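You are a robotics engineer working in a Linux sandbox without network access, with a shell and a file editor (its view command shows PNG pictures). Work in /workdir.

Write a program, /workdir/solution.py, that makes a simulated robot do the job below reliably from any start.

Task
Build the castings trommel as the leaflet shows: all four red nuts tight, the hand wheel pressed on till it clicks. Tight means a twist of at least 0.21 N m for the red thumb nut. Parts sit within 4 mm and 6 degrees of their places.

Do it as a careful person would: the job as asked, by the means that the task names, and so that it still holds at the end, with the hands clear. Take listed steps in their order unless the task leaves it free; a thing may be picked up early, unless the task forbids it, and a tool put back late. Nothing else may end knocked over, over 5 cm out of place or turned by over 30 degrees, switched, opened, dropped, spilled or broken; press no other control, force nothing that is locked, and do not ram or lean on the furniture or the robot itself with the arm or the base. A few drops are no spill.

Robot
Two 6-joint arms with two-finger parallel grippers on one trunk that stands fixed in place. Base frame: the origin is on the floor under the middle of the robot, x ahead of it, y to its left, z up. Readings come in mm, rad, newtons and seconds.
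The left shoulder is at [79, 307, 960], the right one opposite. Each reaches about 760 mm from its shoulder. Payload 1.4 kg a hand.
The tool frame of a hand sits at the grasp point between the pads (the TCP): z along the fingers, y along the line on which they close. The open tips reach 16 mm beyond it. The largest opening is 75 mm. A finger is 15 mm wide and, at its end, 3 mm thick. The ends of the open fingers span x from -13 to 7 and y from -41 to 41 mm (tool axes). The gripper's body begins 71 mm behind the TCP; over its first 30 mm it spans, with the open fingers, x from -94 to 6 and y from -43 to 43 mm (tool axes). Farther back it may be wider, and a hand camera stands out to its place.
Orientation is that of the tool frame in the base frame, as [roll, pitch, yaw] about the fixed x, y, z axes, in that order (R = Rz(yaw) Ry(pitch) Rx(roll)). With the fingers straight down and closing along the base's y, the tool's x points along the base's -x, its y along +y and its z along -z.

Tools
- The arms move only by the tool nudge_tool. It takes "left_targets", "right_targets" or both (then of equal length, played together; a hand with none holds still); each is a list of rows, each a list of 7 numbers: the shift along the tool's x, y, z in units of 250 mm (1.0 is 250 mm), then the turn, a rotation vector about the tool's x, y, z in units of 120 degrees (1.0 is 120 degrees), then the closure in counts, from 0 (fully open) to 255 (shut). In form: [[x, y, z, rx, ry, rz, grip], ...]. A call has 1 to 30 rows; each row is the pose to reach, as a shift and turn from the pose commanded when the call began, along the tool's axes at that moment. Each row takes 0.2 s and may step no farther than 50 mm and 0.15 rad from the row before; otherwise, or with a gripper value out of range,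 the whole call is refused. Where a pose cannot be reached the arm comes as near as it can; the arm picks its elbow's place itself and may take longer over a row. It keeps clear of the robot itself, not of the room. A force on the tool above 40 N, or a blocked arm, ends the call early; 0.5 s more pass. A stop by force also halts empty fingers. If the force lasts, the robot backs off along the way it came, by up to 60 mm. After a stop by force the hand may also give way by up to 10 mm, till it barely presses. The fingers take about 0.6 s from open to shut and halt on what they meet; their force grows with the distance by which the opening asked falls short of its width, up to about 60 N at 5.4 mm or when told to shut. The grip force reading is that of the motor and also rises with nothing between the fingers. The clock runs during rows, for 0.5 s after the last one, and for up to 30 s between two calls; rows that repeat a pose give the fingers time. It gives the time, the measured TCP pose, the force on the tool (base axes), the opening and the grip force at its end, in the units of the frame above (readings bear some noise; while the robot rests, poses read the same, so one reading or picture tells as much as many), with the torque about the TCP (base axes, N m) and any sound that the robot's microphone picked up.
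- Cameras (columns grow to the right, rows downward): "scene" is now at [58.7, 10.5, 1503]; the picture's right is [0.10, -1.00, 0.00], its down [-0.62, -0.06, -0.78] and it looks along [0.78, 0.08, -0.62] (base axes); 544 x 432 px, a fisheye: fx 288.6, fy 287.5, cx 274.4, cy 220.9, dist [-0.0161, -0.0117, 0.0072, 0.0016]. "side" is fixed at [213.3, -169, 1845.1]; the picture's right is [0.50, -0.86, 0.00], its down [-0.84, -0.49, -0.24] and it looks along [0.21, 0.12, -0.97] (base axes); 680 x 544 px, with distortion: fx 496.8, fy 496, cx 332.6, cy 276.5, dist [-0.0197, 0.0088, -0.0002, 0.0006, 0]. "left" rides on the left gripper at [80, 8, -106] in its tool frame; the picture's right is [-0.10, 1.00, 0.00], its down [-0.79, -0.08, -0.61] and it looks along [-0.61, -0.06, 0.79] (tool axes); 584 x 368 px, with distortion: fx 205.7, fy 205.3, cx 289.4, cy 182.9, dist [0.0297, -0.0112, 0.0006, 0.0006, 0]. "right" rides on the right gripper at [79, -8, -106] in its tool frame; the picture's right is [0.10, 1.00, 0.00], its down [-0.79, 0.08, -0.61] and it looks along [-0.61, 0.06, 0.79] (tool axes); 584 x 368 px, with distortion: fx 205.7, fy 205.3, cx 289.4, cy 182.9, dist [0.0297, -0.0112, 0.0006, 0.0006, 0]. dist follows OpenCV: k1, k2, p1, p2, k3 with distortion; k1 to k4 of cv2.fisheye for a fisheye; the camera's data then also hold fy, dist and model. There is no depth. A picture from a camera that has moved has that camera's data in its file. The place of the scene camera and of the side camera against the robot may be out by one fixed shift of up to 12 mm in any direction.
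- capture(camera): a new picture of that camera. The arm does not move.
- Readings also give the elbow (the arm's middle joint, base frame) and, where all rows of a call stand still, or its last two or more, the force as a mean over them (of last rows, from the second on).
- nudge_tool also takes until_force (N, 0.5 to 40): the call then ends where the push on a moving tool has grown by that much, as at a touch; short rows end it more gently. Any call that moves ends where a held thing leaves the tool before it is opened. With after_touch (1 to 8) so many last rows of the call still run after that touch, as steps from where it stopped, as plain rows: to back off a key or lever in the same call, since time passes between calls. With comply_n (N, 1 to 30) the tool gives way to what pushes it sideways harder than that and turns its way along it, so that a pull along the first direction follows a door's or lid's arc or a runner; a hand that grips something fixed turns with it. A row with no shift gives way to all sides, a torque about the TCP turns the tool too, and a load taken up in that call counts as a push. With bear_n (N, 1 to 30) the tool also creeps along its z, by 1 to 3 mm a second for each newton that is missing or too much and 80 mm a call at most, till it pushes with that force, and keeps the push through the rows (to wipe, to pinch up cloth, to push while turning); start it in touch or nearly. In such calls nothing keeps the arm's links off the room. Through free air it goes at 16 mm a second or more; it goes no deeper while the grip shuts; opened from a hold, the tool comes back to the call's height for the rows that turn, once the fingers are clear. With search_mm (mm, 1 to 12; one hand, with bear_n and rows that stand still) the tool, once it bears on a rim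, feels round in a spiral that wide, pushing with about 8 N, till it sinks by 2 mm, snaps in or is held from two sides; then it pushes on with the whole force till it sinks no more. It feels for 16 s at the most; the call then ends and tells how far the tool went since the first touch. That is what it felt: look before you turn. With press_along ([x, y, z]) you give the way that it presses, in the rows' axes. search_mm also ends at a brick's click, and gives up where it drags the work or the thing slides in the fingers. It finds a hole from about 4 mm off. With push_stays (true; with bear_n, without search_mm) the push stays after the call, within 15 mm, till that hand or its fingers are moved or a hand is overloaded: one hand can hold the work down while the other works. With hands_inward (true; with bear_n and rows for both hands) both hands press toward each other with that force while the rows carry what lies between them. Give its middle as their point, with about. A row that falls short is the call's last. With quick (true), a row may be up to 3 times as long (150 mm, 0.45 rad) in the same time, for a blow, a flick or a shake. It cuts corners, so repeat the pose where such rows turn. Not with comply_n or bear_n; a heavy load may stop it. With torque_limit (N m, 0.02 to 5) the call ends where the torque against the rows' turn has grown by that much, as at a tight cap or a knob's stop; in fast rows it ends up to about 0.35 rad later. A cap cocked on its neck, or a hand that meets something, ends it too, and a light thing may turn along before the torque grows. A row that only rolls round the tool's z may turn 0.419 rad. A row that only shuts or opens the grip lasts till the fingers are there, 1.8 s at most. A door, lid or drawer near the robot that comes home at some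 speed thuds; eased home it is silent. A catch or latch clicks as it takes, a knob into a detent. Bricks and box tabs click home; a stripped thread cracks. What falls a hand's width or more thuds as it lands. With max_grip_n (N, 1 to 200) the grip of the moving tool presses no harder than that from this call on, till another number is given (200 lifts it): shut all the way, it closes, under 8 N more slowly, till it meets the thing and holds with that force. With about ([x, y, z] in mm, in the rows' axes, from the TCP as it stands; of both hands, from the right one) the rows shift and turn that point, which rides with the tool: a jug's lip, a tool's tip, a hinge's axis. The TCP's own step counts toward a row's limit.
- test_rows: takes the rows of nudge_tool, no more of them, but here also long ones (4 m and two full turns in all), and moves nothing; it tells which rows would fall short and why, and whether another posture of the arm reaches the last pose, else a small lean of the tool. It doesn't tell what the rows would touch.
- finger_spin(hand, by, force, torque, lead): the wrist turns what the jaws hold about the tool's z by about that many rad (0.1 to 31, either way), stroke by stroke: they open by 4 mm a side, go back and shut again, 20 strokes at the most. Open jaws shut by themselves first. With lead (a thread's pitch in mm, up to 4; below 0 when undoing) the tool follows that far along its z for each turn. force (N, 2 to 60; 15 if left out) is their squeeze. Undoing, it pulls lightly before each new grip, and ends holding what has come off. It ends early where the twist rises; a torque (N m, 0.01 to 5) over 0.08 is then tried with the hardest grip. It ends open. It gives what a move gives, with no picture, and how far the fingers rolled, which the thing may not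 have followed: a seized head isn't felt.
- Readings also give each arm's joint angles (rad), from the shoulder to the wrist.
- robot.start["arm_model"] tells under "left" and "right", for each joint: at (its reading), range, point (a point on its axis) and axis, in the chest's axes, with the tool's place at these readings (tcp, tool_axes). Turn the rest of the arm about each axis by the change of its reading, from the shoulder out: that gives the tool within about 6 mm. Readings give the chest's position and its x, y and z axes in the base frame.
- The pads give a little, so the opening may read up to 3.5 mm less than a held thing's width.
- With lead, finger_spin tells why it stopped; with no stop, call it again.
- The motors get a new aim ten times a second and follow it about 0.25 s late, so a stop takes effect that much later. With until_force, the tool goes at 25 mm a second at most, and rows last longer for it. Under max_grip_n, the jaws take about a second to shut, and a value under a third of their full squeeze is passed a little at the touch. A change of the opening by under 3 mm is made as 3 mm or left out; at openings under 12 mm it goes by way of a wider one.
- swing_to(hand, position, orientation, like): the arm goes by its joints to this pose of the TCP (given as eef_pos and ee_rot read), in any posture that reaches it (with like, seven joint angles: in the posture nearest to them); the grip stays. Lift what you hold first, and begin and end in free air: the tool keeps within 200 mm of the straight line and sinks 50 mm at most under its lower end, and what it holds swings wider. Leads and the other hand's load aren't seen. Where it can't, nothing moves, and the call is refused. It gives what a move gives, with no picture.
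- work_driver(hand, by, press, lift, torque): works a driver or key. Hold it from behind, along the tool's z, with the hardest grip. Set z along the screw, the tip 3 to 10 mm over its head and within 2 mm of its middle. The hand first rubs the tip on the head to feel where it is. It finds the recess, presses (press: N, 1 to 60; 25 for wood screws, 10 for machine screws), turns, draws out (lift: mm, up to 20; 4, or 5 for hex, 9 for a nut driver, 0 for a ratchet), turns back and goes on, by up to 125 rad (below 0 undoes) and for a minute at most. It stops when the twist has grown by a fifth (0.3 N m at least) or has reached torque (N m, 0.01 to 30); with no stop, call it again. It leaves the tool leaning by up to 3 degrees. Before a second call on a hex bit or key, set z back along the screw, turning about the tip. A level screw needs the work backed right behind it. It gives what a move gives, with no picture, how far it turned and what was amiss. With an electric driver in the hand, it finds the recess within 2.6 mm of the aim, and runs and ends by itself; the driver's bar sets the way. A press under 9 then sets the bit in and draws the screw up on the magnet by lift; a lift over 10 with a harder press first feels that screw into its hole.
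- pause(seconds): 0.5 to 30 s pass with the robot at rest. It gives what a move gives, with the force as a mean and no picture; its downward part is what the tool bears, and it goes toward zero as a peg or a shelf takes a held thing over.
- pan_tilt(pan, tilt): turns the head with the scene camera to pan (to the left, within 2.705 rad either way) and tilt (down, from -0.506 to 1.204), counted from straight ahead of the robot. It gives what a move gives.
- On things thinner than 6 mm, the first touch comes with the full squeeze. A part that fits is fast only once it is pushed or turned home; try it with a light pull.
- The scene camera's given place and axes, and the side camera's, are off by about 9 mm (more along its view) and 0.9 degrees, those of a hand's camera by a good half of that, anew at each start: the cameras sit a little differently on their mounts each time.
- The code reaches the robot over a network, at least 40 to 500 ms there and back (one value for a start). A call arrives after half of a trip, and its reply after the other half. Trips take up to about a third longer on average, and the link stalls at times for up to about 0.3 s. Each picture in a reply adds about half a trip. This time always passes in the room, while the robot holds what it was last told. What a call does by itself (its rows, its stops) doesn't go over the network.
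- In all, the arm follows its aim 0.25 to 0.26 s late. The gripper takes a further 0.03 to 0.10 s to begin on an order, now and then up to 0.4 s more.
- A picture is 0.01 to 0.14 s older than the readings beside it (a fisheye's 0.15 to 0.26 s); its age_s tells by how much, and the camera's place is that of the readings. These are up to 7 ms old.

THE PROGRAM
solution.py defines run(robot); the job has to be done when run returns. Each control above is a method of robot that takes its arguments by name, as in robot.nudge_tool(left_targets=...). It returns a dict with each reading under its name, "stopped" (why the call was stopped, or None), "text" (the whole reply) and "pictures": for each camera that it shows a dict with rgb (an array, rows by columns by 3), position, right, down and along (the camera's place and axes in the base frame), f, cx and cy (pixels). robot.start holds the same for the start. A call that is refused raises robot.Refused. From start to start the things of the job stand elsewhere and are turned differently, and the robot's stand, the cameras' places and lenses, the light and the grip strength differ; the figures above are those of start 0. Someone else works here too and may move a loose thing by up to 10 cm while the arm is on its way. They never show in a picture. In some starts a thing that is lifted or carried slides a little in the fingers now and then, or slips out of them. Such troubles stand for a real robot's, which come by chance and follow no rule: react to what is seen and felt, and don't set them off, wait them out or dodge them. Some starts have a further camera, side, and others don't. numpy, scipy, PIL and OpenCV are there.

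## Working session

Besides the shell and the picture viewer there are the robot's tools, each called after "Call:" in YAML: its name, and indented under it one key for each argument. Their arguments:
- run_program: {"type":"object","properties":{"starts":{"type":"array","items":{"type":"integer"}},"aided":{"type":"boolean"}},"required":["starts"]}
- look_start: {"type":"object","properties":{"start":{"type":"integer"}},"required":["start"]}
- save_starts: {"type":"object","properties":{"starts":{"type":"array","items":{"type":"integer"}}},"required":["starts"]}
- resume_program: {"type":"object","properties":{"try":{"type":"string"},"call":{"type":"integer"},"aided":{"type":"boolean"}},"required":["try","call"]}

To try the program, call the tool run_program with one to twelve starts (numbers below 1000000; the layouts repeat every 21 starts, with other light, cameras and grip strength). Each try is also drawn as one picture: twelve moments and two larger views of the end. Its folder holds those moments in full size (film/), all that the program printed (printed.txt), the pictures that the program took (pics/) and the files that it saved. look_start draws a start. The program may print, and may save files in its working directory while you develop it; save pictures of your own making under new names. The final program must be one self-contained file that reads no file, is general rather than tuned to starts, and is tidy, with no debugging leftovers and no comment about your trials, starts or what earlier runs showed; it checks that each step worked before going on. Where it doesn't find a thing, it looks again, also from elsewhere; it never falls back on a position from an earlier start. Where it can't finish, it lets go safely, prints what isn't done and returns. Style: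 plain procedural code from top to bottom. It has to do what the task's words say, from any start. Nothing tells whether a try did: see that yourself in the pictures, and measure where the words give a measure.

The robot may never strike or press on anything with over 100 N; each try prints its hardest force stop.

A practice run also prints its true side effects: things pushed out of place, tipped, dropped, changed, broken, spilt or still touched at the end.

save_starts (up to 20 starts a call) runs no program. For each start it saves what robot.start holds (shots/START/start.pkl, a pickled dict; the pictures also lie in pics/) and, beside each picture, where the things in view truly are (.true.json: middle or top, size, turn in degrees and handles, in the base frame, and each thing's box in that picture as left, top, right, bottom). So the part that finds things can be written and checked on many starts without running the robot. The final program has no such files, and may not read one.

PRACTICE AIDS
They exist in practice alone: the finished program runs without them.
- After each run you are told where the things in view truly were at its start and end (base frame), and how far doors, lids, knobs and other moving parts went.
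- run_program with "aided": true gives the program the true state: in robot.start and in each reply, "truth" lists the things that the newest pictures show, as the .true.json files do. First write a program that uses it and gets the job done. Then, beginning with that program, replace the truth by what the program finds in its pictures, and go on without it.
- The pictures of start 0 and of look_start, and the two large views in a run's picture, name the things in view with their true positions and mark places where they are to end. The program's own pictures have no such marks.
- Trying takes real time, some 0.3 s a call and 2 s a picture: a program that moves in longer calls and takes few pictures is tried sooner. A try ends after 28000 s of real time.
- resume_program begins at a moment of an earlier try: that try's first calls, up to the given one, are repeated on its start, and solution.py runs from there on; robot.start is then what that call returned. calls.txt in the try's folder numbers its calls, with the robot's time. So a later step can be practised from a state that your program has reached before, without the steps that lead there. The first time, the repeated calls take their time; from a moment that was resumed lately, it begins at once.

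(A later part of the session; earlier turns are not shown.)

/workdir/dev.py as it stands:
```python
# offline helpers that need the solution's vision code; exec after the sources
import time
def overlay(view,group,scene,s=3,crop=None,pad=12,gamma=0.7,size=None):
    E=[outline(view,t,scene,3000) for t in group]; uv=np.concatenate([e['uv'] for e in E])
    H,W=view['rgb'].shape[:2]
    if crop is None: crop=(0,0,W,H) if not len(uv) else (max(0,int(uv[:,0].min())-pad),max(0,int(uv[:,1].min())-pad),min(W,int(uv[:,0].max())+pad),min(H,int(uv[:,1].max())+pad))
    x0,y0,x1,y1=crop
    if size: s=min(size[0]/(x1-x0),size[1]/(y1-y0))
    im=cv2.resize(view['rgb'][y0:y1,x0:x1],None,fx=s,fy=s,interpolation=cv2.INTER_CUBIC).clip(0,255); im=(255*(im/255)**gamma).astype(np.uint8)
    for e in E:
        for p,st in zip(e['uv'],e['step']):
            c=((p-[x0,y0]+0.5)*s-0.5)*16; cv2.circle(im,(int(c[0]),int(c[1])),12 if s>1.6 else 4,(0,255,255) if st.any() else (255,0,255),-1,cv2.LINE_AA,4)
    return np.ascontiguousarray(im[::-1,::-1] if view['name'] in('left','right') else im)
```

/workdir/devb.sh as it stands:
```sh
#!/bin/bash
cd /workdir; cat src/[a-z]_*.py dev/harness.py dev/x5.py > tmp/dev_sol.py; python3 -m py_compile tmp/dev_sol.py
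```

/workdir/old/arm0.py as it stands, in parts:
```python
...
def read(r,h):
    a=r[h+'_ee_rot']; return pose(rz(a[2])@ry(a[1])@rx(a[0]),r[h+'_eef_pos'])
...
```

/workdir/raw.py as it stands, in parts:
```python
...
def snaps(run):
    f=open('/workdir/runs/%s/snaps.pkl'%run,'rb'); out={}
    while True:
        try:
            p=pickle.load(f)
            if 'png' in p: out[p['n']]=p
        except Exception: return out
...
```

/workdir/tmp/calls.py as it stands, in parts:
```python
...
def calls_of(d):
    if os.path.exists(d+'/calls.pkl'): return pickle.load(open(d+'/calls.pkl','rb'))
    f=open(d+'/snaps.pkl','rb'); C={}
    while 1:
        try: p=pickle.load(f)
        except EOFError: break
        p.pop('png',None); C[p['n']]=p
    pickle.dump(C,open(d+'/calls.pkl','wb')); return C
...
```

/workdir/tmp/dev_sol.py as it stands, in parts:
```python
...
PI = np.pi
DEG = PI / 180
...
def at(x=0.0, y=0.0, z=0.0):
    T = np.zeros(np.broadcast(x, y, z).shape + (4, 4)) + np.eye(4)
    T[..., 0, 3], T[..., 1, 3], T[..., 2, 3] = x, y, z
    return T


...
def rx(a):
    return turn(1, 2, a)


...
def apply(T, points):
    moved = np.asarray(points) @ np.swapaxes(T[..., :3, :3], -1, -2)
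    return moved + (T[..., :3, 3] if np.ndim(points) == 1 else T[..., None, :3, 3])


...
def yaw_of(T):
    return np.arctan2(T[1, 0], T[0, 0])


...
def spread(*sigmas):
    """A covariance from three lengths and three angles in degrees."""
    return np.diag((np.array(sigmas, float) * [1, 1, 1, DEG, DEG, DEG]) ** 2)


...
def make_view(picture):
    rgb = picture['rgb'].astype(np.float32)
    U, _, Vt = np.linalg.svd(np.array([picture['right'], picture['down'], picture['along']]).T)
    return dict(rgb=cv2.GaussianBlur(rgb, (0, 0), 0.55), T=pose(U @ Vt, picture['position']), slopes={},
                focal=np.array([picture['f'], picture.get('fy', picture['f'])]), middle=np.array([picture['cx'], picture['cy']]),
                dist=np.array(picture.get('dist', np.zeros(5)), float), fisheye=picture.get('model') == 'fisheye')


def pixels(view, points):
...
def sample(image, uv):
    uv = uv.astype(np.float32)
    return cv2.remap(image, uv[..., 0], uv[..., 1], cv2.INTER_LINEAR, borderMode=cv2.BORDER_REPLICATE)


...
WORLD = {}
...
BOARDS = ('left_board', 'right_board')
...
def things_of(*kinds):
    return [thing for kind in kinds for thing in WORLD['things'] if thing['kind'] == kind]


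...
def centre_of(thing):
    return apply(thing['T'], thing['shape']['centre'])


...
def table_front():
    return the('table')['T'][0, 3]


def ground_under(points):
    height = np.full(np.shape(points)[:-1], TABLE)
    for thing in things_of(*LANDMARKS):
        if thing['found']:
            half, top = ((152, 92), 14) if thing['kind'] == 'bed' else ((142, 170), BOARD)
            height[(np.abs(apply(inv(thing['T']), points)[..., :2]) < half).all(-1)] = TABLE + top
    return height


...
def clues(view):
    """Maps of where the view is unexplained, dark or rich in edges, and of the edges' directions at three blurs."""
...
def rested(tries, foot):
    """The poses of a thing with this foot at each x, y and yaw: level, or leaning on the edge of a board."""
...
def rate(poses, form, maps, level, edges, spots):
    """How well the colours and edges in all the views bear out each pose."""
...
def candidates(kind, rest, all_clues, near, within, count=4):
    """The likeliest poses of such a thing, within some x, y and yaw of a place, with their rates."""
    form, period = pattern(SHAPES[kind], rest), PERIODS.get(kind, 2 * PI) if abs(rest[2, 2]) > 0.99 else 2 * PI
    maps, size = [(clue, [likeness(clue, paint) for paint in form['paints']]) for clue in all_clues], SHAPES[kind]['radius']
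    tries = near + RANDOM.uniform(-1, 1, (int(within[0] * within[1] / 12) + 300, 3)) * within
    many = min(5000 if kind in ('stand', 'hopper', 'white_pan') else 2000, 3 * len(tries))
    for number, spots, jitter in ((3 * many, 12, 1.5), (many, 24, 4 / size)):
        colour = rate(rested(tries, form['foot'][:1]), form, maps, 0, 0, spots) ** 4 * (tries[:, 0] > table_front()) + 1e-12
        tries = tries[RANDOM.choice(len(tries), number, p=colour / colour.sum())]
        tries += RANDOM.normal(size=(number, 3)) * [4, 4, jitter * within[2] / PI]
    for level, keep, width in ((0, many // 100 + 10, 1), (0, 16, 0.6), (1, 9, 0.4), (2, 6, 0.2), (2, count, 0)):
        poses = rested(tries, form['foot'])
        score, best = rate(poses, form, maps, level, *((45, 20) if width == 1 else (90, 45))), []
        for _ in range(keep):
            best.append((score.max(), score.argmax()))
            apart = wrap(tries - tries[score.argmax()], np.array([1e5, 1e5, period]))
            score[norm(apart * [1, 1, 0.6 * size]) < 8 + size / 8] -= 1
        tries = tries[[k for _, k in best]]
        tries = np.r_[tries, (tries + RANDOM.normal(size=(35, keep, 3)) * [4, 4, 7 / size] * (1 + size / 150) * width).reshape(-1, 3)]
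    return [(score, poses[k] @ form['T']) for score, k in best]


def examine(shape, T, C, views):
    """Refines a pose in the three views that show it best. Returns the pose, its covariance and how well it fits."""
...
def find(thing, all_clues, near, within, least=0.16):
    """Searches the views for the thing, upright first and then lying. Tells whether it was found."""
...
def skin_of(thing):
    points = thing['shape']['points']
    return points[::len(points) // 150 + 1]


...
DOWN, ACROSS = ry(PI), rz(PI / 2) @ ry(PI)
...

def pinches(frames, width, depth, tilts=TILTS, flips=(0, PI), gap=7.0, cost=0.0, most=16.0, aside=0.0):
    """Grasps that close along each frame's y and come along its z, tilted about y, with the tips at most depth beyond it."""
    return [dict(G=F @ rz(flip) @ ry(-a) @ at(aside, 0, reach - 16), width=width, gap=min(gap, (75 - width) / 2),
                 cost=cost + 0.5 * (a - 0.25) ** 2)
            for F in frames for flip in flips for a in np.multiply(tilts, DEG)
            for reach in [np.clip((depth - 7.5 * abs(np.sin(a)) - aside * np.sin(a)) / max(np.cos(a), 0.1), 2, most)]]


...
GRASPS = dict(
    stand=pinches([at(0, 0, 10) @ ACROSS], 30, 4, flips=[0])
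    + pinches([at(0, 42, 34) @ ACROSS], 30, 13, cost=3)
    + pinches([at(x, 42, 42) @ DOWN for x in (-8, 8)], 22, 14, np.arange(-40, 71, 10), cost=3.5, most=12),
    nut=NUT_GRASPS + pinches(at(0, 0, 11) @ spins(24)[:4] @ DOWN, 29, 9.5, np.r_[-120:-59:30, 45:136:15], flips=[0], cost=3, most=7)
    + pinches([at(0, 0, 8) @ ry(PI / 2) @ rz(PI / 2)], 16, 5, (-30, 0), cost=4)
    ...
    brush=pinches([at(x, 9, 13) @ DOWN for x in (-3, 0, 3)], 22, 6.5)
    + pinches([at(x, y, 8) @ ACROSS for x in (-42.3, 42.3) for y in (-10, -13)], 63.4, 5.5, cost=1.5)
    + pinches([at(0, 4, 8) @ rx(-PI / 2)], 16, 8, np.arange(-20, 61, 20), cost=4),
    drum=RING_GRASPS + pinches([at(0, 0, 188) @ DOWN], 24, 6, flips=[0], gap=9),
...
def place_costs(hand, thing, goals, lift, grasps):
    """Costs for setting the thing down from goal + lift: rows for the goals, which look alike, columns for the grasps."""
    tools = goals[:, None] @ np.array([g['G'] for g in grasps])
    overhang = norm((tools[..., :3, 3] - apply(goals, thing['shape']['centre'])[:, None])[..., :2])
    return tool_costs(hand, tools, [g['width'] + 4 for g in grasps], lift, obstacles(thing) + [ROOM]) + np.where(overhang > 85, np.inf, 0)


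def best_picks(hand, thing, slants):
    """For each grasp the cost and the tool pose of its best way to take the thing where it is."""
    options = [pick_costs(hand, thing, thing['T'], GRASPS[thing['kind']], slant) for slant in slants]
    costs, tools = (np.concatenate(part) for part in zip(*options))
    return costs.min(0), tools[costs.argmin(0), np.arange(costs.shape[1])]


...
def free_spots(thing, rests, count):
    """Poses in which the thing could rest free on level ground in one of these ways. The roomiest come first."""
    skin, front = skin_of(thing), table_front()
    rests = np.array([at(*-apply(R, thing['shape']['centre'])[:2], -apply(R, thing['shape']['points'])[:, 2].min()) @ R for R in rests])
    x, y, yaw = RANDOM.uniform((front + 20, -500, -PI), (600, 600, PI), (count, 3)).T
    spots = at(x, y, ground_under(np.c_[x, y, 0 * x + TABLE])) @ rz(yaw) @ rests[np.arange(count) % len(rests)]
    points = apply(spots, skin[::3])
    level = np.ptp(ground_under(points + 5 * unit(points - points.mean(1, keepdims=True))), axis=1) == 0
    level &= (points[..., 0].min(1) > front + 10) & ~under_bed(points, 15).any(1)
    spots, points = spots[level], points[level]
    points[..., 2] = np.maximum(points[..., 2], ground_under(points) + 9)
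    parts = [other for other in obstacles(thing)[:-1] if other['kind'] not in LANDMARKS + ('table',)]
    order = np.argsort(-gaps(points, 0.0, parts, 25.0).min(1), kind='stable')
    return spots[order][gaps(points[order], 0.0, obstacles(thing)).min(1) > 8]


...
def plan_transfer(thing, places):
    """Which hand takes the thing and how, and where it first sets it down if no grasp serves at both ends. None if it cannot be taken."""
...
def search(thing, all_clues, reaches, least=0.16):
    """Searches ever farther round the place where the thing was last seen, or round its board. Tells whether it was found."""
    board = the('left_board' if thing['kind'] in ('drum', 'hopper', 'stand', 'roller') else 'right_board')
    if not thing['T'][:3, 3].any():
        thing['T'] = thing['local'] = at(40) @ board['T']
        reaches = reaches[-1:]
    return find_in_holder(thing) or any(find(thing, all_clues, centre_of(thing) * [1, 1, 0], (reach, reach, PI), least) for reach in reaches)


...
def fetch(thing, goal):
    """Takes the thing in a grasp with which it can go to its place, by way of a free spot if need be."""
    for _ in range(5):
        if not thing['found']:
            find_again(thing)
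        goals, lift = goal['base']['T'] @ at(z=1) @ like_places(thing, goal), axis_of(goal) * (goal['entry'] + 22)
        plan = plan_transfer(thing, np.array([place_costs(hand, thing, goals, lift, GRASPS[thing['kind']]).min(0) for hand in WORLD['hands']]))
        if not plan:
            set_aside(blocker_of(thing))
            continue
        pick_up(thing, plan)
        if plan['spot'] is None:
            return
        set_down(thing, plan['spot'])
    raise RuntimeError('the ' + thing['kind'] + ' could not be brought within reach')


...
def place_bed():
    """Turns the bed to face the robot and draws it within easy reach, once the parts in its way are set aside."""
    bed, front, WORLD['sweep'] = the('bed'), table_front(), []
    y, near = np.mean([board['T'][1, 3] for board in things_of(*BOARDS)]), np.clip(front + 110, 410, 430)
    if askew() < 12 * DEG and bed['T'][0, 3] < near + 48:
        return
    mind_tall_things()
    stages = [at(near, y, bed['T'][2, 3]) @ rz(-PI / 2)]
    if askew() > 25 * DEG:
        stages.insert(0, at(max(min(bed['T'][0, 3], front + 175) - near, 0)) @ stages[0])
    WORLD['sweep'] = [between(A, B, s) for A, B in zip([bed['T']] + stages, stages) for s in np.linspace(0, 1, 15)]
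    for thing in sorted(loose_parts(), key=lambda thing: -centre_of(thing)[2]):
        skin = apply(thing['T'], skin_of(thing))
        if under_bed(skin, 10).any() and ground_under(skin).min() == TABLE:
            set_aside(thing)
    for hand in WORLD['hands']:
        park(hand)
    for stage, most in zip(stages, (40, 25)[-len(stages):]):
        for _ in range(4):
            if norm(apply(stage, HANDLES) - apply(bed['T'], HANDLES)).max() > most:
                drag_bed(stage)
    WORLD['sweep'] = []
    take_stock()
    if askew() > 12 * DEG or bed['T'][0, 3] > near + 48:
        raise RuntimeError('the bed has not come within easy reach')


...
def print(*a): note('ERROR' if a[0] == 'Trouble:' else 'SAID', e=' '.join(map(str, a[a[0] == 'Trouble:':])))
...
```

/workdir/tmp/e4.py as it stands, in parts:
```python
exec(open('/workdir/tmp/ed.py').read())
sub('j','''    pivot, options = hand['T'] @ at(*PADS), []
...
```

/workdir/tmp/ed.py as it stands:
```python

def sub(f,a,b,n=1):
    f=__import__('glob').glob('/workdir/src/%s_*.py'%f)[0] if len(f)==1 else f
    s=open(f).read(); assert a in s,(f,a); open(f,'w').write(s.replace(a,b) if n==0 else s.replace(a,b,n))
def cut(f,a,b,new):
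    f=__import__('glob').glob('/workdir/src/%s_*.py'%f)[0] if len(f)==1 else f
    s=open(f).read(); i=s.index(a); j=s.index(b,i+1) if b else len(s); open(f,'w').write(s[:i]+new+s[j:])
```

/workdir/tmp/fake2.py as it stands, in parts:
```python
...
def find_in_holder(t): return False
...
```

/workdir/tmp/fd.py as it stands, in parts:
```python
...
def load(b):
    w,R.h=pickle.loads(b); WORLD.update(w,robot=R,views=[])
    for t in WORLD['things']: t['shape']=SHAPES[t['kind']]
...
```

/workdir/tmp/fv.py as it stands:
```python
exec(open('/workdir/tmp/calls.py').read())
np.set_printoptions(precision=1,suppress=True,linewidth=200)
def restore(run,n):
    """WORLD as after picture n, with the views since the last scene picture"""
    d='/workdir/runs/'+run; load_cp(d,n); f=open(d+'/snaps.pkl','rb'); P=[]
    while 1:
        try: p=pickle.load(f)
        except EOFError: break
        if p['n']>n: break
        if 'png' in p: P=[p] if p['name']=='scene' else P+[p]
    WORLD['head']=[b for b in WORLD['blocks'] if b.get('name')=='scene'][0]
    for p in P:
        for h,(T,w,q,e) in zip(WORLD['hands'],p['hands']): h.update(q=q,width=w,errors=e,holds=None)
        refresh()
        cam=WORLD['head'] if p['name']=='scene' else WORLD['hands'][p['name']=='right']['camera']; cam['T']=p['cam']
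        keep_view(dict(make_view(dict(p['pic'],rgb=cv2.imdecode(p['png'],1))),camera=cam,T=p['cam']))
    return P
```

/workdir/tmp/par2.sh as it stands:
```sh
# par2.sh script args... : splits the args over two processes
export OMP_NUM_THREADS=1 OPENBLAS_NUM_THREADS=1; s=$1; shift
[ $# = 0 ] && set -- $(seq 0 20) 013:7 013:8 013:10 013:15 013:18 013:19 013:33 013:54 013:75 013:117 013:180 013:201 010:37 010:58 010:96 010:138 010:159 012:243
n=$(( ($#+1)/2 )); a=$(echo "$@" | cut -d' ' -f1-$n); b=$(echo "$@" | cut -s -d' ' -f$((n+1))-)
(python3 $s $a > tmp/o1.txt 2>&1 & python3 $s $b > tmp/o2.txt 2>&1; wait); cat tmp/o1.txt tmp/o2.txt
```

```bash
cd /workdir && export OMP_NUM_THREADS=1 OPENBLAS_NUM_THREADS=1; cat load.py; cat > tmp/u1.py <<'E'
exec(open('/workdir/tmp/fv.py').read())
def note(tag,**k): print(tag,k)
P=restore('021_start1185',109)
C=calls_of('/workdir/runs/021_start1185')
for k,T,h in C[37]['things']:
    if k in('stand','left_board'): print(k,T[:3,3],yaw_of(T)/DEG)
s=things_of('stand')[0]; s['found']=False
cl=[clues(v) for v in WORLD['views']]
for rep in range(3):
  for reach in (55,280):
    cl=[clues(v) for v in WORLD['views']]
    find(s,cl,np.array([403,535,0]),(reach,reach,PI),0.16)
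    print(reach,s['found'],s['T'][:3,3])
    for r in sorted(s['results'],key=lambda r:-r[0])[:5]: print('   ',np.array(r[:4])*100,r[4][:3,3],yaw_of(r[4])/DEG)
    s['found']=False
cl=[clues(v) for v in WORLD['views']]
for c in candidates('stand',np.eye(4),cl,np.array([403,535,0]),(55,55,PI)): print(c[0],c[1][:3,3],yaw_of(c[1])/DEG, examine(s['shape'],c[1],spread(2.5,2.5,2,4,4,4),WORLD['views'])[2])
E
python3 tmp/u1.py
```

```text
import sys,os,glob; sys.path.insert(0,'/workdir')
from common import *
for _f in sorted(glob.glob('/workdir/src/[a-z]_*.py')): exec(compile(open(_f).read(),_f,'exec'))
exec(open('/workdir/dev.py').read())
cv2.setNumThreads(1)
NAMES={'trommel bed plate':'bed','roller stand':'stand','white brush post':'post','yellow roller':'roller','black catch pan':'black_pan','orange catch pan':'orange_pan','white catch pan':'white_pan','mesh brush':'brush','mesh drum':'drum','feed hopper':'hopper','red thumb nut':'nut'}
def reset():
    WORLD.clear(); WORLD.update(P=np.zeros((0,0)),blocks=[],things=[],hands=[],views=[],sweep=[],clicks=0,setbacks=0)
def true_T(t):
    k=NAMES[t['name']]; return at(*t['centre'])@rz(t['yaw']*DEG)@(ry(PI/2) if k=='roller' else np.eye(4))@at(*-SHAPES[k]['centre'][:2],-(70 if k=='bed' else SHAPES[k]['centre'][2]))
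_mv=make_view
def make_view(p,name=None):
    v=_mv(p); v['given']=v['T']; v['name']=name; return v
def note(*a,**k): pass
left_board [452.6 347.8 740. ] -89.2637971174464
stand [397.9 529.3 738.6] 82.05333688670318
stand [351.1 309.1 749. ] 59.1891494990321
55 False [697.8 803.1 740. ]
    [ 15.4  13.7  41.6 100. ] [398.8 530.3 738.8] -96.8247843515556
    [ 15.1  13.6  41.  100. ] [398.7 530.  739.1] -96.92191550636791
    [  9.8  10.2  30.7 100. ] [397.8 524.9 746.7] 75.04208906694588
    [  7.7  10.9  23.2 100. ] [397.8 529.8 747.7] -115.65922857892569
    [  7.6  10.9  23.1 100. ] [462.3 523.2 744.3] -89.17723367343609
280 True [696.3 801.8 740. ]
    [ 20.8  27.5  39.6 100. ] [695.1 802.6 740.4] 137.96632626378076
    [ 20.4  28.   38.6 100. ] [677.3 783.  739.9] 138.32690080294518
    [ 20.   27.9  37.8 100. ] [692.2 797.  740.2] -40.50433707414938
    [ 19.6  28.8  36.6 100. ] [672.6 777.6 740. ] -42.27377865685265
    [ 18.1  28.1  34.3 100. ] [685.5 788.  740.3] -41.06225626383096
55 False [696.3 801.8 740. ]
    [ 15.5  13.8  41.9 100. ] [398.9 530.3 738.7] -96.83878771699149
    [ 13.5  12.6  38.  100. ] [398.2 530.  739.5] 83.10126520236771
    [  8.8  10.2  27.5 100. ] [395.1 520.4 746.6] 88.63046099584973
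    [  8.5  10.1  26.7 100. ] [463.7 520.8 745.6] -91.92729700115164
    [  8.2  10.9  24.7 100. ] [462.6 523.2 744.5] -88.67069828870929
280 True [687.3 793.  740. ]
    [ 21.7  28.   41.1 100. ] [686.3 793.2 740.6] 139.70574279639408
    [ 21.4  27.7  40.8 100. ] [697.6 804.8 740.2] -40.469966755072456
    [ 20.9  27.9  39.5 100. ] [696.5 803.8 740.3] -40.251197095477345
    [ 20.4  27.9  38.6 100. ] [683.6 790.5 740.2] 138.56679352182033
    [ 19.9  28.7  37.1 100. ] [673.9 778.9 739.5] -41.613494524838444
55 False [687.3 793.  740. ]
    [ 15.3  13.4  41.8 100. ] [399.  530.3 738.8] -96.92160029735824
    [ 15.2  13.6  41.2 100. ] [399.  530.1 738.8] -96.87204588230928
    [  8.   10.4  24.9 100. ] [397.8 527.7 746.4] -111.25878276073689
    [ 7.9 10.7 24.2  0. ] [394.  506.3 764.7] -86.08090009275848
    [  7.8  11.2  23.4 100. ] [465.7 526.9 739.6] -89.59838399305963
280 True [688.  793.9 740. ]
    [ 21.6  28.   40.9 100. ] [686.9 794.2 740.8] 139.74682097732952
    [ 20.8  27.3  39.9 100. ] [700.  807.3 739.9] -40.606126960335885
    [ 19.3  28.6  36.1 100. ] [673.4 777.8 740. ] -41.41174401999379
    [ 17.3  26.5  33.7 100. ] [661.5 764.2 740. ] -41.864381884111914
0.13403164438354206 [398.  530.5 740. ] -97.87476356895071 0.4108787619252693
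0.11061958085713193 [466.3 533.4 740. ] -88.6938162283721 0.22989631026065074
0.10822802323012728 [397.4 525.8 746.4] -120.53673355331266 0.23786341189039523
0.1050048597202844 [461.1 517.7 746. ] -94.27100077904404 0.23276421675197653
```

```bash
cd /workdir && ls shots | head -30; python3 - <<'E'
import json,glob
f=sorted(glob.glob('shots/9/pics/*scene.true.json'))
print(f)
d=json.load(open(f[0]))
print([ (t['name']) for t in (d if isinstance(d,list) else d.get('things'))])
E
cat tmp/bb.py; cat tmp/fk2.sh; ls tmp/*.py | wc -l
```

```text
0
1
10
11
12
13
14
15
16
17
18
19
2
20
21
22
23
24
25
26
27
28
29
3
30
31
32
33
34
35
['shots/9/pics/000_scene.true.json']
['trommel bed plate', 'roller stand', 'white brush post', 'roller stand', 'white brush post', 'yellow roller', 'yellow roller', 'yellow roller', 'yellow roller', 'black catch pan', 'orange catch pan', 'white catch pan', 'mesh brush', 'mesh drum', 'feed hopper', 'red thumb nut']
import glob,re,sys,numpy as np
v=lambda l,k='off':np.array(l.split(k+'=[')[1].split(']')[0].split(),float)
for d in sorted(sum((glob.glob('runs/%s_*'%r) for r in sys.argv[1:]),[])):
    on=False; o=[]
    for l in open(d+'/log.txt'):
        if ' plan brush' in l: on=True; o.append('\n    '*bool(o)+'%s k%s%s'%(l.split('hand=')[1][0],l.split('k=')[1].split()[0],'S'*('spot=True' in l)))
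        if not on: continue
        if ' watch ' in l and 'slid=True' in l: o.append('sw%.0f'%v(l,'moved')[4])
        if ' hover ' in l: o.append('h%.0f'%v(l)[1])
        for t in ('peck','rub','down','shaken'):
            if ' %s '%t in l: o.append('%s%.0f,%.0f'%(t[0],v(l)[1],v(l)[2]))
        if 'misfit' in l: o.append('M%.0f/%.0f'%(v(l,'shift')[2],float(l.split('turn=')[1])))
        if 'ERROR' in l: o.append('E')
        if ' == ' in l: on=False
    print(d[-4:],int(d[-4:])%21,' '.join(o).replace('S \n    ','S '))
sh tmp/par2.sh tmp/fake2.py "$@" | sed 's/#[0-9]*//g; s/ \([lr]\)\([0-9]\)/\1\2/g; s/[a-z]*[lr][01]\.[0-9] //g; s/D([^)]*) //g; s/str[lr][0-9.]* //g' | cut -c1-260
91
```

```bash
cd /workdir && export OMP_NUM_THREADS=1 OPENBLAS_NUM_THREADS=1; python3 tmp/bb.py 017 018 020 021 | cut -c1-200; cat tmp/fake2.py | head -80; cat tmp/par2.sh
```

```text
1114 1 r k37 h-4 p-1,-9 d-0,1 M1/1
1115 2 r k126 sw11 h-3 p-0,-5 d2,18 s2,16 s2,14 s-0,2 M3/6
1116 3 r k128 sw9 h-4 p-1,-10 d1,18 s3,16 s3,15 s2,10 M4/7
1118 5 r k47S l k48 h-2 p-2,-10 d-1,1 M1/2
1119 6 r k17 h-5 p-1,-11 d0,2 M1/2
1122 9 r k18 h-5 p-2,-10 d-0,-0 M1/3
1125 12 r k18 h2 p-1,-11 d0,-2 M1/1
1127 14 r k126 sw10 h-4 p-0,-7 d1,16 s2,13 s-0,4 s1,3 M5/3
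1128 15 r k127 sw13 h-3 p2,4 r0,3 h1 p-1,2 r-1,-10 d-0,17 s1,4 s0,4 s-1,3 M4/9 M2/3
1129 16 r k17 h-3 p-0,-14 d1,-0 M1/1
1130 17 r k17 h-2 p-2,-11 d0,1 M2/3
1149 15 r k127 sw16 h-9 p-2,-2 r-2,-11 d-1,17 s2,15 s3,14 s2,13 M6/2 M2/2
1134 0 r k47S r k127 sw12 h-5 p-2,-5 d1,19 s2,16 s2,12 s1,2 M3/7
1136 2 r k127 sw18 sw-0 h-5 p0,-2 r1,-3 sw0 h4 p0,-2 r-0,-13 d-0,14 s2,13 s2,10 s1,-2 M2/7
1138 4 r k127 sw16 h-4 p-2,-5 d2,21 s3,16 s3,15 s3,13 M4/7
1141 7 r k17 h-1 p-0,-9 d1,0 M1/3
1142 8 r k127 h-4 p-2,-12 d-0,5 s1,4 s0,4 s0,3 M3/7
1144 10 r k87 sw10 h-2 p-1,-6 d1,21 s2,19 s2,16 s2,5 M3/8 M1/1
1145 11 r k17 h-0 p-2,-10 d1,0 M1/1
1147 13 r k18 h-5 p-2,-14 d0,3 s1,1 M1/2
1150 16 r k17 h-3 p-1,-12 d0,-0 M1/2
1152 18 r k127 sw16 h-4 p2,-2 r-0,-13 d1,17 s2,15 s2,13 s1,11 M6/2 M2/1
1153 19 r k127 sw18 sw0 h-4 p0,-3 r-1,-4 sw-4 h4 p-1,-12 d3,2 s2,1 M2/6
1154 20 r k37 h-3 p-2,-8 d2,1 M2/2
1156 1 r k17S r k18 h-3 p-2,-12 d1,-1 M2/1
1158 3 r k128 sw7 sw0 h-4 p0,-8 d2,11 s2,-0 M2/5
1162 7 r k17 E 
    r k17 h-4 p-1,-10 d1,1 M1/2
1167 12 
1168 13 r k127 sw13 h-7 p1,2 r-2,-10 d-1,19 s1,16 s-1,4 s0,2 M4/7
1169 14 r k126 sw10 h-3 p-3,-7 d-1,17 s-2,14 s-1,4 s-2,3 M6/4 M3/7
1170 15 r k127 sw18 h-3 p-1,-2 r-4,-8 d-1,18 s2,14 s2,14 s2,13 M4/1
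1171 16 r k17 h-2 p1,-0 r-1,0 h-2 p-2,-9 d-1,2 s-1,2 M2/1
1172 17 r k18 h2 p-2,-10 d1,-0 M2/1
1173 18 r k127 sw19 h-4 p-0,-3 r-2,-4 h2 p1,1 r-4,-12 d-1,17 s-1,15 s-2,2 M3/9 M2/1
1174 19 r k18 h-2 p-1,-11 d-1,2 M2/2
1175 20 r k37 h-5 p-0,-12 d-0,2 s1,1 M2/1
1156 1 r k17S r k18 h-6 p0,-10 d0,-1 M1/2
1167 12 r k18 sw-1 h1 p-2,-13 d0,-1 M2/1
1170 15 r k127 h-1 p-2,-6 d2,4 s1,4 s1,4 s1,3 M3/6
1176 0 r k47S r k87 sw13 sw-1 h-1 p0,2 r-3,-8 d-2,19 s-1,18 s-1,17 s-1,14 M7/5 M2/1
1179 3 r k128 sw9 sw-0 h-6 p1,-2 r0,-9 d3,18 s3,16 s3,15 s4,12 M6/4 M5/12 M6/13 E 
    l k87 sw15 h-4 p-2,-4 d2,16 s1,6 s1,6 s-2,5 E E E E
1181 5 r k47S r k127 sw15 h-2 p-0,-8 d2,17 s3,14 s3,14 s3,11 M3/7
1184 8 r k127 sw17 h-2 p1,-2 r-1,-13 d-1,17 s1,15 s1,14 s1,11 M6/2 M2/1
1185 9 
1186 10 r k127 sw16 h-4 p-2,-5 d2,17 s3,15 s3,15 s4,13 M6/4 M2/1
1187 11 r k17S r k18 sw3 h2 p-0,1 r-1,1 sw-1 h-2 p1,-7 d1,15 s2,4 s1,3 s1,2 M1/2
1192 16 r k17 h-4 p-1,-14 d1,0 M1/1
1194 18 r k127 h-8 p-2,-12 d-0,5 s0,5 s0,3 M2/6
# smoke test of solution.py (dev build) with a kinematic fake robot: python3 tmp/fake.py START...
import sys,os,pickle,time
for S in map(int,sys.argv[1:]):
    d='/tmp/fk_start%d'%S; os.makedirs(d,exist_ok=True); os.chdir(d); G={'__name__':'sol'}
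    exec(compile(open(os.environ.get('SOL','/workdir/tmp/dev_sol.py')).read(),'solution.py','exec'),G)
    exec('''
class Robot:
    Refused=ValueError; t=0
    def __init__(s):
        s.h=[dict(shoulder=np.array([60,300*k,960.]),q=PARKED*[k,1,1,1,1,1],w=75.,side=k,name=n) for k,n in((1,'left'),(-1,'right'))]; s.start=s.reply()
    def reply(s,text=''):
        r=dict(t=s.t,stopped=None,text=text)
        for h in s.h:
            T=plain_pose(h,h['q']); q=h['q']; k=-h['side']; n=h['name']
            r.update({n+'_eef_pos':T[:3,3],n+'_ee_rot':Rotation.from_matrix(T[:3,:3]).as_euler('xyz'),n+'_width':h['w'],n+'_ft_torque':[0,0,0.1 if getattr(s,'quick',0) else 1.0],n+'_force':[0,0,0],n+'_joint angles':[k*q[0],q[1],0,q[2],q[3],k*q[4]+PI/2,k*q[5]]})
        return r
    def nudge_tool(s,**k):
        s.quick=k.get('quick')
        for h in s.h:
            rows=k.get(h['name']+'_targets')
            if rows:
                rows=np.array(rows); assert 1<=len(rows)<=30 and np.isfinite(rows).all(); P=np.array([np.eye(4)]+[pose(rotv(r[3:6]*120*DEG),r[:3]*250) for r in rows]); D=inv(P[:-1])@P[1:]; f=3 if k.get('quick') else 1
                assert norm(D[:,:3,3]).max()<50*f and Rotation.from_matrix(D[:,:3,:3]).magnitude().max()<.15*f
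                h['q']=plain_joints(h,plain_pose(h,h['q'])@P[-1]); o=(255-rows[-1,6])/3.4; h['w']=o if o>0.1 else 27.6 if k.get('quick') else h['w'] if h.get('shut') else WORLD.pop('due',9.); h['shut']=o<=0.1; n=len(rows)
        s.t+=n*.2+.9; return s.reply('heard: click' if len([a for a in k if 'targets' in a])>1 else '')
    def pause(s,**k): return s.reply()
    pan_tilt=pause
    def capture(s,camera):
        s.t+=.6; return dict(s.reply(),pictures={camera:dict(rgb=np.zeros((368,584,3),np.uint8),right=X,down=Y,along=Z,position=0*X,f=205.,cx=290.,cy=183.)})
def match(view,group,scene,centre,C,count=3,most=400):
    np.linalg.cholesky(C+1e-12*np.eye(6)); return dict(d=np.zeros(6),centre=centre,info=inv(spread(1,1,1,1,1,1)),pull=np.zeros(6),score=.6,count=50)
def take_stock():
    if WORLD.get('stocked'): return [park(h) for h in WORLD['hands']]
    r=WORLD['robot']; WORLD.update(pickle.load(open('/workdir/tmp/d%d.pkl'%(START%21),'rb')),robot=r,stocked=True); WORLD['head']=[b for b in WORLD['blocks'] if b.get('name')=='scene'][0]
    for t in WORLD['things']: t['shape']=SHAPES[t['kind']]
    for b in WORLD['blocks']:
        if 'hand' in b: b.setdefault('on',b['hand'])
    note_readings(r.reply())
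    for h in WORLD['hands']: h.update(aim=plain_pose(h,h['q']),looks=0)
def find(t,*a,**k):
    if t['kind'] in LEANING and t['T'][2,2]>.9 and t['T'][2,3]>0: suppose(t,at(*t['T'][:2,3],ground_under(t['T'][:3,3]))@rz(yaw_of(t['T'])),NUDGED,GROUND)
    t['found']=t['T'][2,3]>0; return t['found']
def find_in_holder(t): return False
def fresh_clues(): return []
def keep_view(v): WORLD['views'].append(v)
def rub(hand,tool,axis,*a,_r=rub,**k): _r(hand,tool,axis,*a,**k); glide(hand,shifted(tool,-5*axis))
def pick_up(t,p,_p=pick_up): WORLD['due']=p['width']; _p(t,p)
BACKLASH=BACKLASH*1e-3; STIFFNESS=STIFFNESS*30
def checkpoint(tag): pass
def _flush(): pass
CAR=[]
def route(hand,goal,opening,_r=route):
    q=_r(hand,goal,opening); t=hand['holds']
    if t: CAR.append((t['kind'],hand['name'],table_front(),apply(true_pose(hand,np.r_[[hand['q']],q])@t['local'],t['shape']['centre'])))
    return q
t0=time.time(); R=Robot(); run(R); pickle.dump(CAR,open('/tmp/car_%s_%d.pkl'%(os.environ.get('TAG','a'),START),'wb'))
L=open('log.txt').read()
import re
out=['%s %s%.1f#%s%s'%(m[0][:3],m[1][0],float(m[2]),m[3],'*'*(m[4]=='True')) if m[0] else 'ERR(%s)'%m[5] if m[5] else 'D(%s)'%m[6].replace('gap=','').replace('tilts=','') for m in re.findall(r'plan (\\w+) hand=(\\w+) cost=(\\S+) k=(\\d+) spot=(\\w+)|ERROR e=(.*)|drag option cost=(.*)',L)]
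__import__('builtins').print(START,'cpu %.0f sim %.0f'%(time.time()-t0,R.t),' '.join(out),L[L.index('CRASH'):][-700:] if 'CRASH' in L else '',flush=True)
''',G)
# par2.sh script args... : splits the args over two processes
export OMP_NUM_THREADS=1 OPENBLAS_NUM_THREADS=1; s=$1; shift
[ $# = 0 ] && set -- $(seq 0 20) 013:7 013:8 013:10 013:15 013:18 013:19 013:33 013:54 013:75 013:117 013:180 013:201 010:37 010:58 010:96 010:138 010:159 012:243
n=$(( ($#+1)/2 )); a=$(echo "$@" | cut -d' ' -f1-$n); b=$(echo "$@" | cut -s -d' ' -f$((n+1))-)
(python3 $s $a > tmp/o1.txt 2>&1 & python3 $s $b > tmp/o2.txt 2>&1; wait); cat tmp/o1.txt tmp/o2.txt
```

```bash
cd /workdir && export OMP_NUM_THREADS=1 OPENBLAS_NUM_THREADS=1; python3 - <<'E'
exec(open('/workdir/tmp/ed.py').read())
sub('h',"63.4, 5.5, cost=1.5)","63.4, 5.5, cost=8)")
sub('h',"16, 8, np.arange(-20, 61, 20), cost=4),","16, 8, np.arange(-20, 61, 20), cost=8),")
sub('i',"""    return find_in_holder(thing) or any(find(thing, all_clues, centre_of(thing) * [1, 1, 0], (reach, reach, PI), least) for reach in reaches)
""","""    near = centre_of(thing) * [1, 1, 0]
    return find_in_holder(thing) or any(find(thing, all_clues, near, (reach, reach, PI), least - 0.035 * (reach < 60)) for reach in reaches)
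""")
sub('f',"""        colour = rate(rested(tries, form['foot'][:1]), form, maps, 0, 0, spots) ** 4 * (tries[:, 0] > table_front()) + 1e-12
""","""        on_table = (tries[:, 0] > table_front()) & (np.abs(tries[:, 1] - 40) < 640)
        colour = rate(rested(tries, form['foot'][:1]), form, maps, 0, 0, spots) ** 4 * on_table + 1e-12
""")
E
./devb.sh; TAG=x timeout 560 sh tmp/par2.sh tmp/fake2.py 2 3 4 5 8 10 13 14 15 18 19 0 1 11 | sed 's/.*\(^[0-9]* cpu [0-9]* sim [0-9]*\)/\1/' | python3 -c "
import sys,re
for l in sys.stdin: print(' '.join(l.split()[:5]), re.findall(r'bru \S+|ERR\(.*?\)',l))"
```

```text
2 cpu 27 sim 1502 ['bru r7.2#57']
3 cpu 66 sim 1729 ['bru r9.0#128', 'ERR(the drum cannot be held)', 'ERR(the drum cannot be held)', 'ERR(the drum cannot be held)', 'ERR(the drum cannot be held)', 'ERR(the drum cannot be held)']
4 cpu 28 sim 1544 ['bru r8.1#127']
5 cpu 30 sim 1593 ['bru r13.2#47*', 'bru r4.9#47*', 'bru l0.6#48']
8 cpu 34 sim 1656 ['bru r7.5#57']
10 cpu 33 sim 1650 ['bru r8.4#126']
13 cpu 30 sim 1603 ['bru r4.2#18']
14 cpu 28 sim 1532 ['bru r8.3#126']
15 cpu 40 sim 1672 ['bru r8.1#57']
18 cpu 30 sim 1643 ['bru r8.6#127']
19 cpu 33 sim 1561 ['bru r1.2#18']
0 cpu 42 sim 1696 ['bru r6.1#26*', 'bru r0.2#17']
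1 cpu 27 sim 1583 ['bru r4.7#17']
11 cpu 24 sim 1564 ['bru r6.7#17*', 'bru r1.0#18']
```

```bash
cd /workdir && export OMP_NUM_THREADS=1 OPENBLAS_NUM_THREADS=1; cat > tmp/u2.py <<'E'
exec(open('/workdir/tmp/fv.py').read())
ims=[]
for run in ('021_start1185','021_start1179','021_start1170','021_start1192'):
    d='/workdir/runs/'+run; f=open(d+'/snaps.pkl','rb')
    while 1:
        p=pickle.load(f)
        if 'png' in p and p['name']=='scene' and p['n']>5: break
    v=make_view(dict(p['pic'],rgb=cv2.imdecode(p['png'],1))); v['T']=p['cam']
    spots=np.mgrid[1000:100:-3,1100:-1100:-3,740:741][...,0].transpose(1,2,0)
    im=np.ascontiguousarray(sample(v['rgb'],pixels(v,spots))[...,::-1]).astype(np.uint8)
    for y in (-600,680): cv2.line(im,((1100-y)//3,0),((1100-y)//3,300),(0,0,255),1)
    ims.append(im)
cv2.imwrite('tmp/v.png',np.vstack([np.hstack(ims[:2]),np.hstack(ims[2:])]))
E
python3 tmp/u2.py
```

```text
(no output)
```

View /workdir/tmp/v.png

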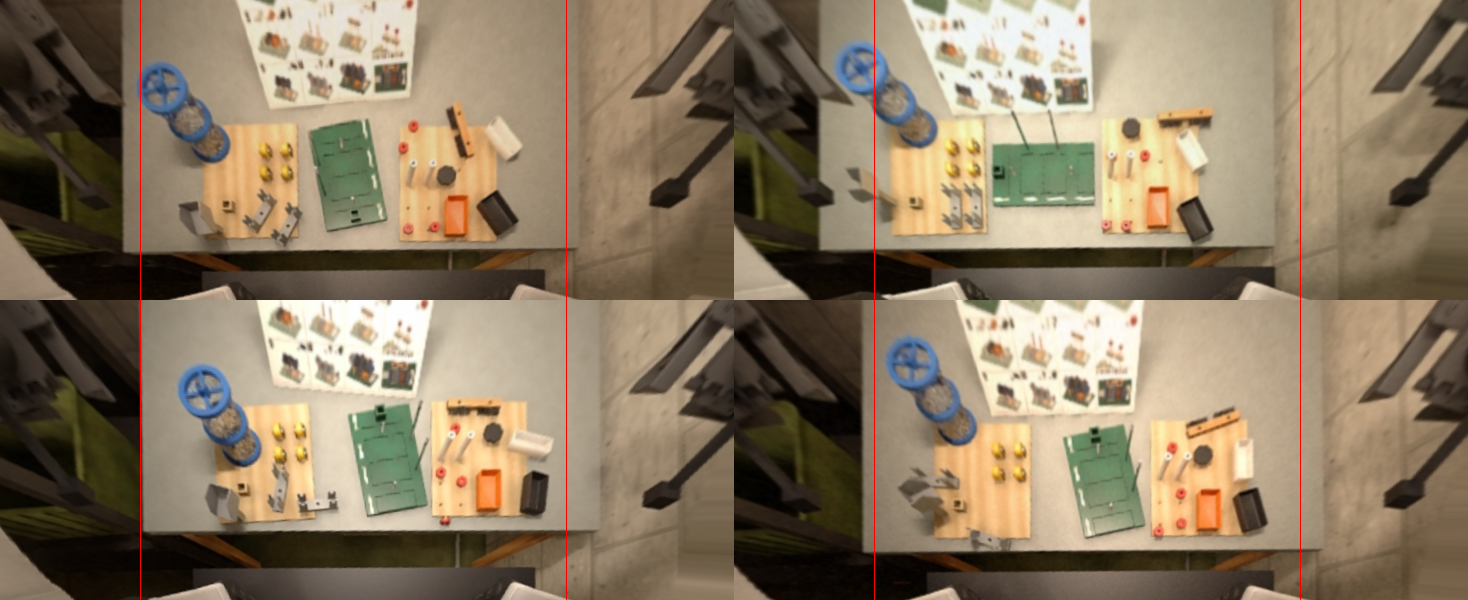

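```bash
cd /workdir && export OMP_NUM_THREADS=1 OPENBLAS_NUM_THREADS=1; grep -n "plan \|ERROR\|misfit\|found\|dragged" /tmp/fk_start3/log.txt | tail -32 | cut -c1-200; python3 - <<'E'
import pickle,numpy as np
np.set_printoptions(precision=0,suppress=True)
for s in range(21):
    W=pickle.load(open('tmp/d%d.pkl'%s,'rb'))
    g=lambda k:[t for t in W['things'] if t['kind']==k][0]['T']
    print(s,'front %.0f'%g('table')[0,3],'mid %.0f'%((g('left_board')[1,3]+g('right_board')[1,3])/2),'bed',g('bed')[:2,3],'%.0f'%np.degrees(np.arctan2(g('bed')[1,0],g('bed')[0,0])),'brush',g('brush')[:2,3])
E
```

```text
299: 327   759 misfit black_pan found=True shift=[ 0.2 -0.1 -0.4] turn=0.06
303: 328   759 plan orange_pan hand=left cost=0.30 k=125 spot=False
316: 346   805 misfit orange_pan found=True shift=[-0.1 -0.2 -0.1] turn=0.04
320: 347   805 plan white_pan hand=right cost=0.30 k=34 spot=False
333: 365   848 misfit white_pan found=True shift=[ 0.1 -0.1 -0.2] turn=0.03
337: 366   849 plan post hand=left cost=0.27 k=7 spot=False
351: 387   907 misfit post found=True shift=[-0.1 -0.4 -0.4] turn=0.10
355: 388   908 plan post hand=left cost=0.27 k=7 spot=False
369: 408   959 misfit post found=True shift=[-0.2 -0.4 -0.4] turn=0.10
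373: 409   960 plan brush hand=right cost=9.03 k=128 spot=False
386: 427  1006 misfit brush found=True shift=[ 0.1 -0.2 -0.5] turn=0.08
390: 428  1006 plan nut hand=left cost=0.37 k=5 spot=False
407: 449  1063 misfit nut found=True shift=[-0.  -0.1 -0.2] turn=0.04
408: 449  1063 plan strokes hand=left cost=180.00 k=5 spot=False closing=165.00
440: 479  1163 plan nut hand=right cost=0.61 k=12 spot=False
457: 500  1213 misfit nut found=True shift=[ 0.2 -0.2 -0.6] turn=0.10
458: 500  1213 plan strokes hand=left cost=165.00 k=10 spot=False closing=157.50
491: 535  1323 plan drum hand=left cost=5.07 k=18 spot=True
498: 548  1354 plan drum hand=right cost=0.84 k=3 spot=False
511: 568  1410 misfit drum found=True shift=[ 0.1 -0.1 -0.4] turn=0.02
514: 569  1410 plan hopper hand=left cost=0.00 k=7 spot=False
527: 588  1459 misfit hopper found=True shift=[ 0.  -0.1 -0.1] turn=0.03
529: 588  1459 plan wheel hand=left cost=1.55 k=17 spot=False
539: 601  1499 ERROR e=the drum cannot be held
542: 610  1524 plan wheel hand=left cost=0.96 k=17 spot=False
551: 621  1552 ERROR e=the drum cannot be held
554: 630  1577 plan wheel hand=left cost=1.13 k=17 spot=False
563: 641  1603 ERROR e=the drum cannot be held
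566: 650  1627 plan wheel hand=left cost=2.36 k=17 spot=False
575: 661  1654 ERROR e=the drum cannot be held
578: 670  1677 plan wheel hand=left cost=1.54 k=17 spot=False
587: 681  1705 ERROR e=the drum cannot be held
0 front 306 mid -15 bed [534. -17.] -90 brush [ 656. -384.]
1 front 308 mid 71 bed [536.  50.] -90 brush [ 637. -292.]
2 front 304 mid 54 bed [531.  53.] -91 brush [ 653. -268.]
3 front 203 mid 185 bed [471. 184.] -90 brush [ 624. -234.]
4 front 313 mid 72 bed [538.  72.] -89 brush [ 665. -223.]
5 front 257 mid 154 bed [485. 138.] -90 brush [ 635. -236.]
6 front 303 mid 13 bed [530.  26.] -90 brush [ 615. -238.]
7 front 290 mid 13 bed [489.  19.] 8 brush [ 652. -280.]
8 front 309 mid 64 bed [514. 102.] 9 brush [ 666. -231.]
9 front 256 mid 53 bed [472.  57.] 11 brush [ 596. -269.]
10 front 291 mid 12 bed [490.  19.] -170 brush [ 637. -249.]
11 front 197 mid 22 bed [452.  20.] -89 brush [ 572. -403.]
12 front 218 mid 61 bed [455.  64.] -91 brush [ 572. -235.]
13 front 212 mid 152 bed [454. 142.] -8 brush [ 614. -250.]
14 front 291 mid 24 bed [521.  17.] -90 brush [ 646. -288.]
15 front 287 mid -16 bed [492. -63.] -170 brush [ 641. -315.]
16 front 261 mid 29 bed [456. -11.] -169 brush [ 623. -327.]
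17 front 206 mid 53 bed [405.  78.] 167 brush [ 553. -231.]
18 front 336 mid 126 bed [547. 129.] 153 brush [ 685. -164.]
19 front 200 mid 111 bed [381. 140.] 177 brush [ 542. -161.]
20 front 316 mid 98 bed [602.  88.] -88 brush [ 696. -216.]
```

```bash
cd /workdir && export OMP_NUM_THREADS=1 OPENBLAS_NUM_THREADS=1; python3 - <<'E'
exec(open('/workdir/tmp/ed.py').read())
sub('h',"""    + pinches([at(x, y, 8) @ ACROSS for x in (-42.3, 42.3) for y in (-10, -13)], 63.4, 5.5, cost=8)
    + pinches([at(0, 4, 8) @ rx(-PI / 2)], 16, 8, np.arange(-20, 61, 20), cost=8),
""","""    + pinches([at(x, y, 8) @ ACROSS for x in (-42.3, 42.3) for y in (-10, -13)], 63.4, 5.5, cost=1, limp=True)
    + pinches([at(0, 4, 8) @ rx(-PI / 2)], 16, 8, np.arange(-20, 61, 20), cost=4),
""")
sub('h',"cost=0.0, most=16.0, aside=0.0):","cost=0.0, most=16.0, aside=0.0, limp=False):")
sub('h',"""                 cost=cost + 0.5 * (a - 0.25) ** 2)""","""                 cost=cost + 0.5 * (a - 0.25) ** 2, limp=limp)""")
sub('h',"""def best_picks(hand""",'''def fitting_costs(thing):
    """Further costs for each hand and grasp: a thing that hangs limp tends to jam, and the wheel needs the left hand at the drum."""
    return np.add.outer([np.inf if thing['kind'] == 'wheel' else 0, 0], [9 * grasp['limp'] for grasp in GRASPS[thing['kind']]])


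def best_picks(hand''')
sub('j',"""        plan = plan_transfer(thing, np.array([place_costs(hand, thing, goals, lift, GRASPS[thing['kind']]).min(0) for hand in WORLD['hands']]))
""","""        places = [place_costs(hand, thing, goals, lift, GRASPS[thing['kind']]).min(0) for hand in WORLD['hands']]
        plan = plan_transfer(thing, places + fitting_costs(thing))
""")
sub('f',"""        on_table = (tries[:, 0] > table_front()) & (np.abs(tries[:, 1] - 40) < 640)
        colour = rate(rested(tries, form['foot'][:1]), form, maps, 0, 0, spots) ** 4 * on_table + 1e-12
""","""        colour = rate(rested(tries, form['foot'][:1]), form, maps, 0, 0, spots) ** 4 * over_table(tries) + 1e-12
""")
sub('f',"""def ground_under(points):""","""def table_middle():
    return np.mean([board['T'][1, 3] for board in things_of(*BOARDS)])


def over_table(points, margin=0.0):
    return (points[..., 0] > table_front() + margin) & (np.abs(points[..., 1] - table_middle()) < 620 - margin)


def ground_under(points):""")
sub('h',"level &= (points[..., 0].min(1) > front + 10) & ~under_bed","level &= over_table(points, 10).all(1) & ~under_bed")
sub('h',"    skin, front = skin_of(thing), table_front()\n","")
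sub('h',"RANDOM.uniform((front + 20, -500","RANDOM.uniform((table_front() + 20, -500")
sub('h',"apply(spots, skin[::3])","apply(spots, skin_of(thing)[::3])")
sub('k',"    y, near = np.mean([board['T'][1, 3] for board in things_of(*BOARDS)]), np.clip(front + 110, 410, 430)\n","    near = np.clip(front + 110, 410, 430)\n")
sub('k',"at(near, y, bed['T'][2, 3])","at(near, table_middle(), bed['T'][2, 3])")
E
cat > tmp/br.sh <<'E'
timeout 570 sh tmp/par2.sh tmp/fake2.py "$@" | python3 -c "
import sys,re
for l in sys.stdin: print(' '.join(l.split()[:5]), ' '.join(re.findall(r'bru \S+|ERR\(.*?\)|\w+ [lr](?:[3-9]|\d\d|inf)\S+(?<!#\d\d\d\d)',re.sub(r'str \S+','',l))), l[l.find('CRASH'):] if 'CRASH' in l else '')"
E
./devb.sh; TAG=x sh tmp/br.sh $(seq 0 20)
```

```text
0 cpu 39 sim 1691 dru linf#16 rol l5.1#17 rol l4.6#17 bru r6.1#26* bru r0.2#17 dru l4.6#15* 
1 cpu 30 sim 1583 sta linf#4 bru r4.7#17 hop l5.6#24* 
2 cpu 28 sim 1502 bru r7.2#57 dru l3.6#1 
3 cpu 30 sim 1557 bru r7.2#86* bru l0.2#47 dru l6.8#18* 
4 cpu 28 sim 1561 sta l3.5#46 rol l3.0#0 bru r7.1#127* bru l0.4#47 
5 cpu 28 sim 1546 sta l3.0#26 bru r5.8#47* bru l0.3#47 
6 cpu 33 sim 1627 sta linf#4 nut rinf#5 bru r3.0#17 hop l7.8#57* 
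7 cpu 40 sim 1712 nut rinf#5 sta l6.0#1* rol l4.3#16 rol l5.5#16 bru r1.9#17 dru l5.0#17* 
8 cpu 36 sim 1677 sta linf#4 nut r5.2#7* bru r7.3#126* bru r0.6#18 
9 cpu 33 sim 1630 sta linf#4 nut rinf#7 bru r2.4#17 
10 cpu 35 sim 1685 nut rinf#5 sta l12.5#40* bru r7.3#126* bru r0.6#18 
11 cpu 23 sim 1540 sta l3.0#23 sta l3.5#72 bru r5.0#17* bru l0.6#48 dru l3.5#4 
12 cpu 23 sim 1499 sta l3.5#47 bru r2.0#18 
13 cpu 32 sim 1589 sta linf#5 bru r4.5#18 dru l4.7#16* 
14 cpu 28 sim 1568 sta l3.8#74 bru r7.2#126* bru r0.5#17 
15 cpu 39 sim 1696 sta linf#4 bru r6.9#86* bru r0.2#17 nut l8.5#29 dru l4.6#16* 
16 cpu 32 sim 1558 sta l3.6#26 bru r0.3#17 
17 cpu 27 sim 1536 sta l3.5#47 bru r0.3#17 
18 cpu 31 sim 1661 bru r7.9#126* bru r0.9#18 hop linf#278 hop l8.2#97* 
19 cpu 34 sim 1561 sta l3.5#47 sta l3.0#23 bru r1.2#18 dru l4.9#17* 
20 cpu 30 sim 1554 bru r1.5#17 
```

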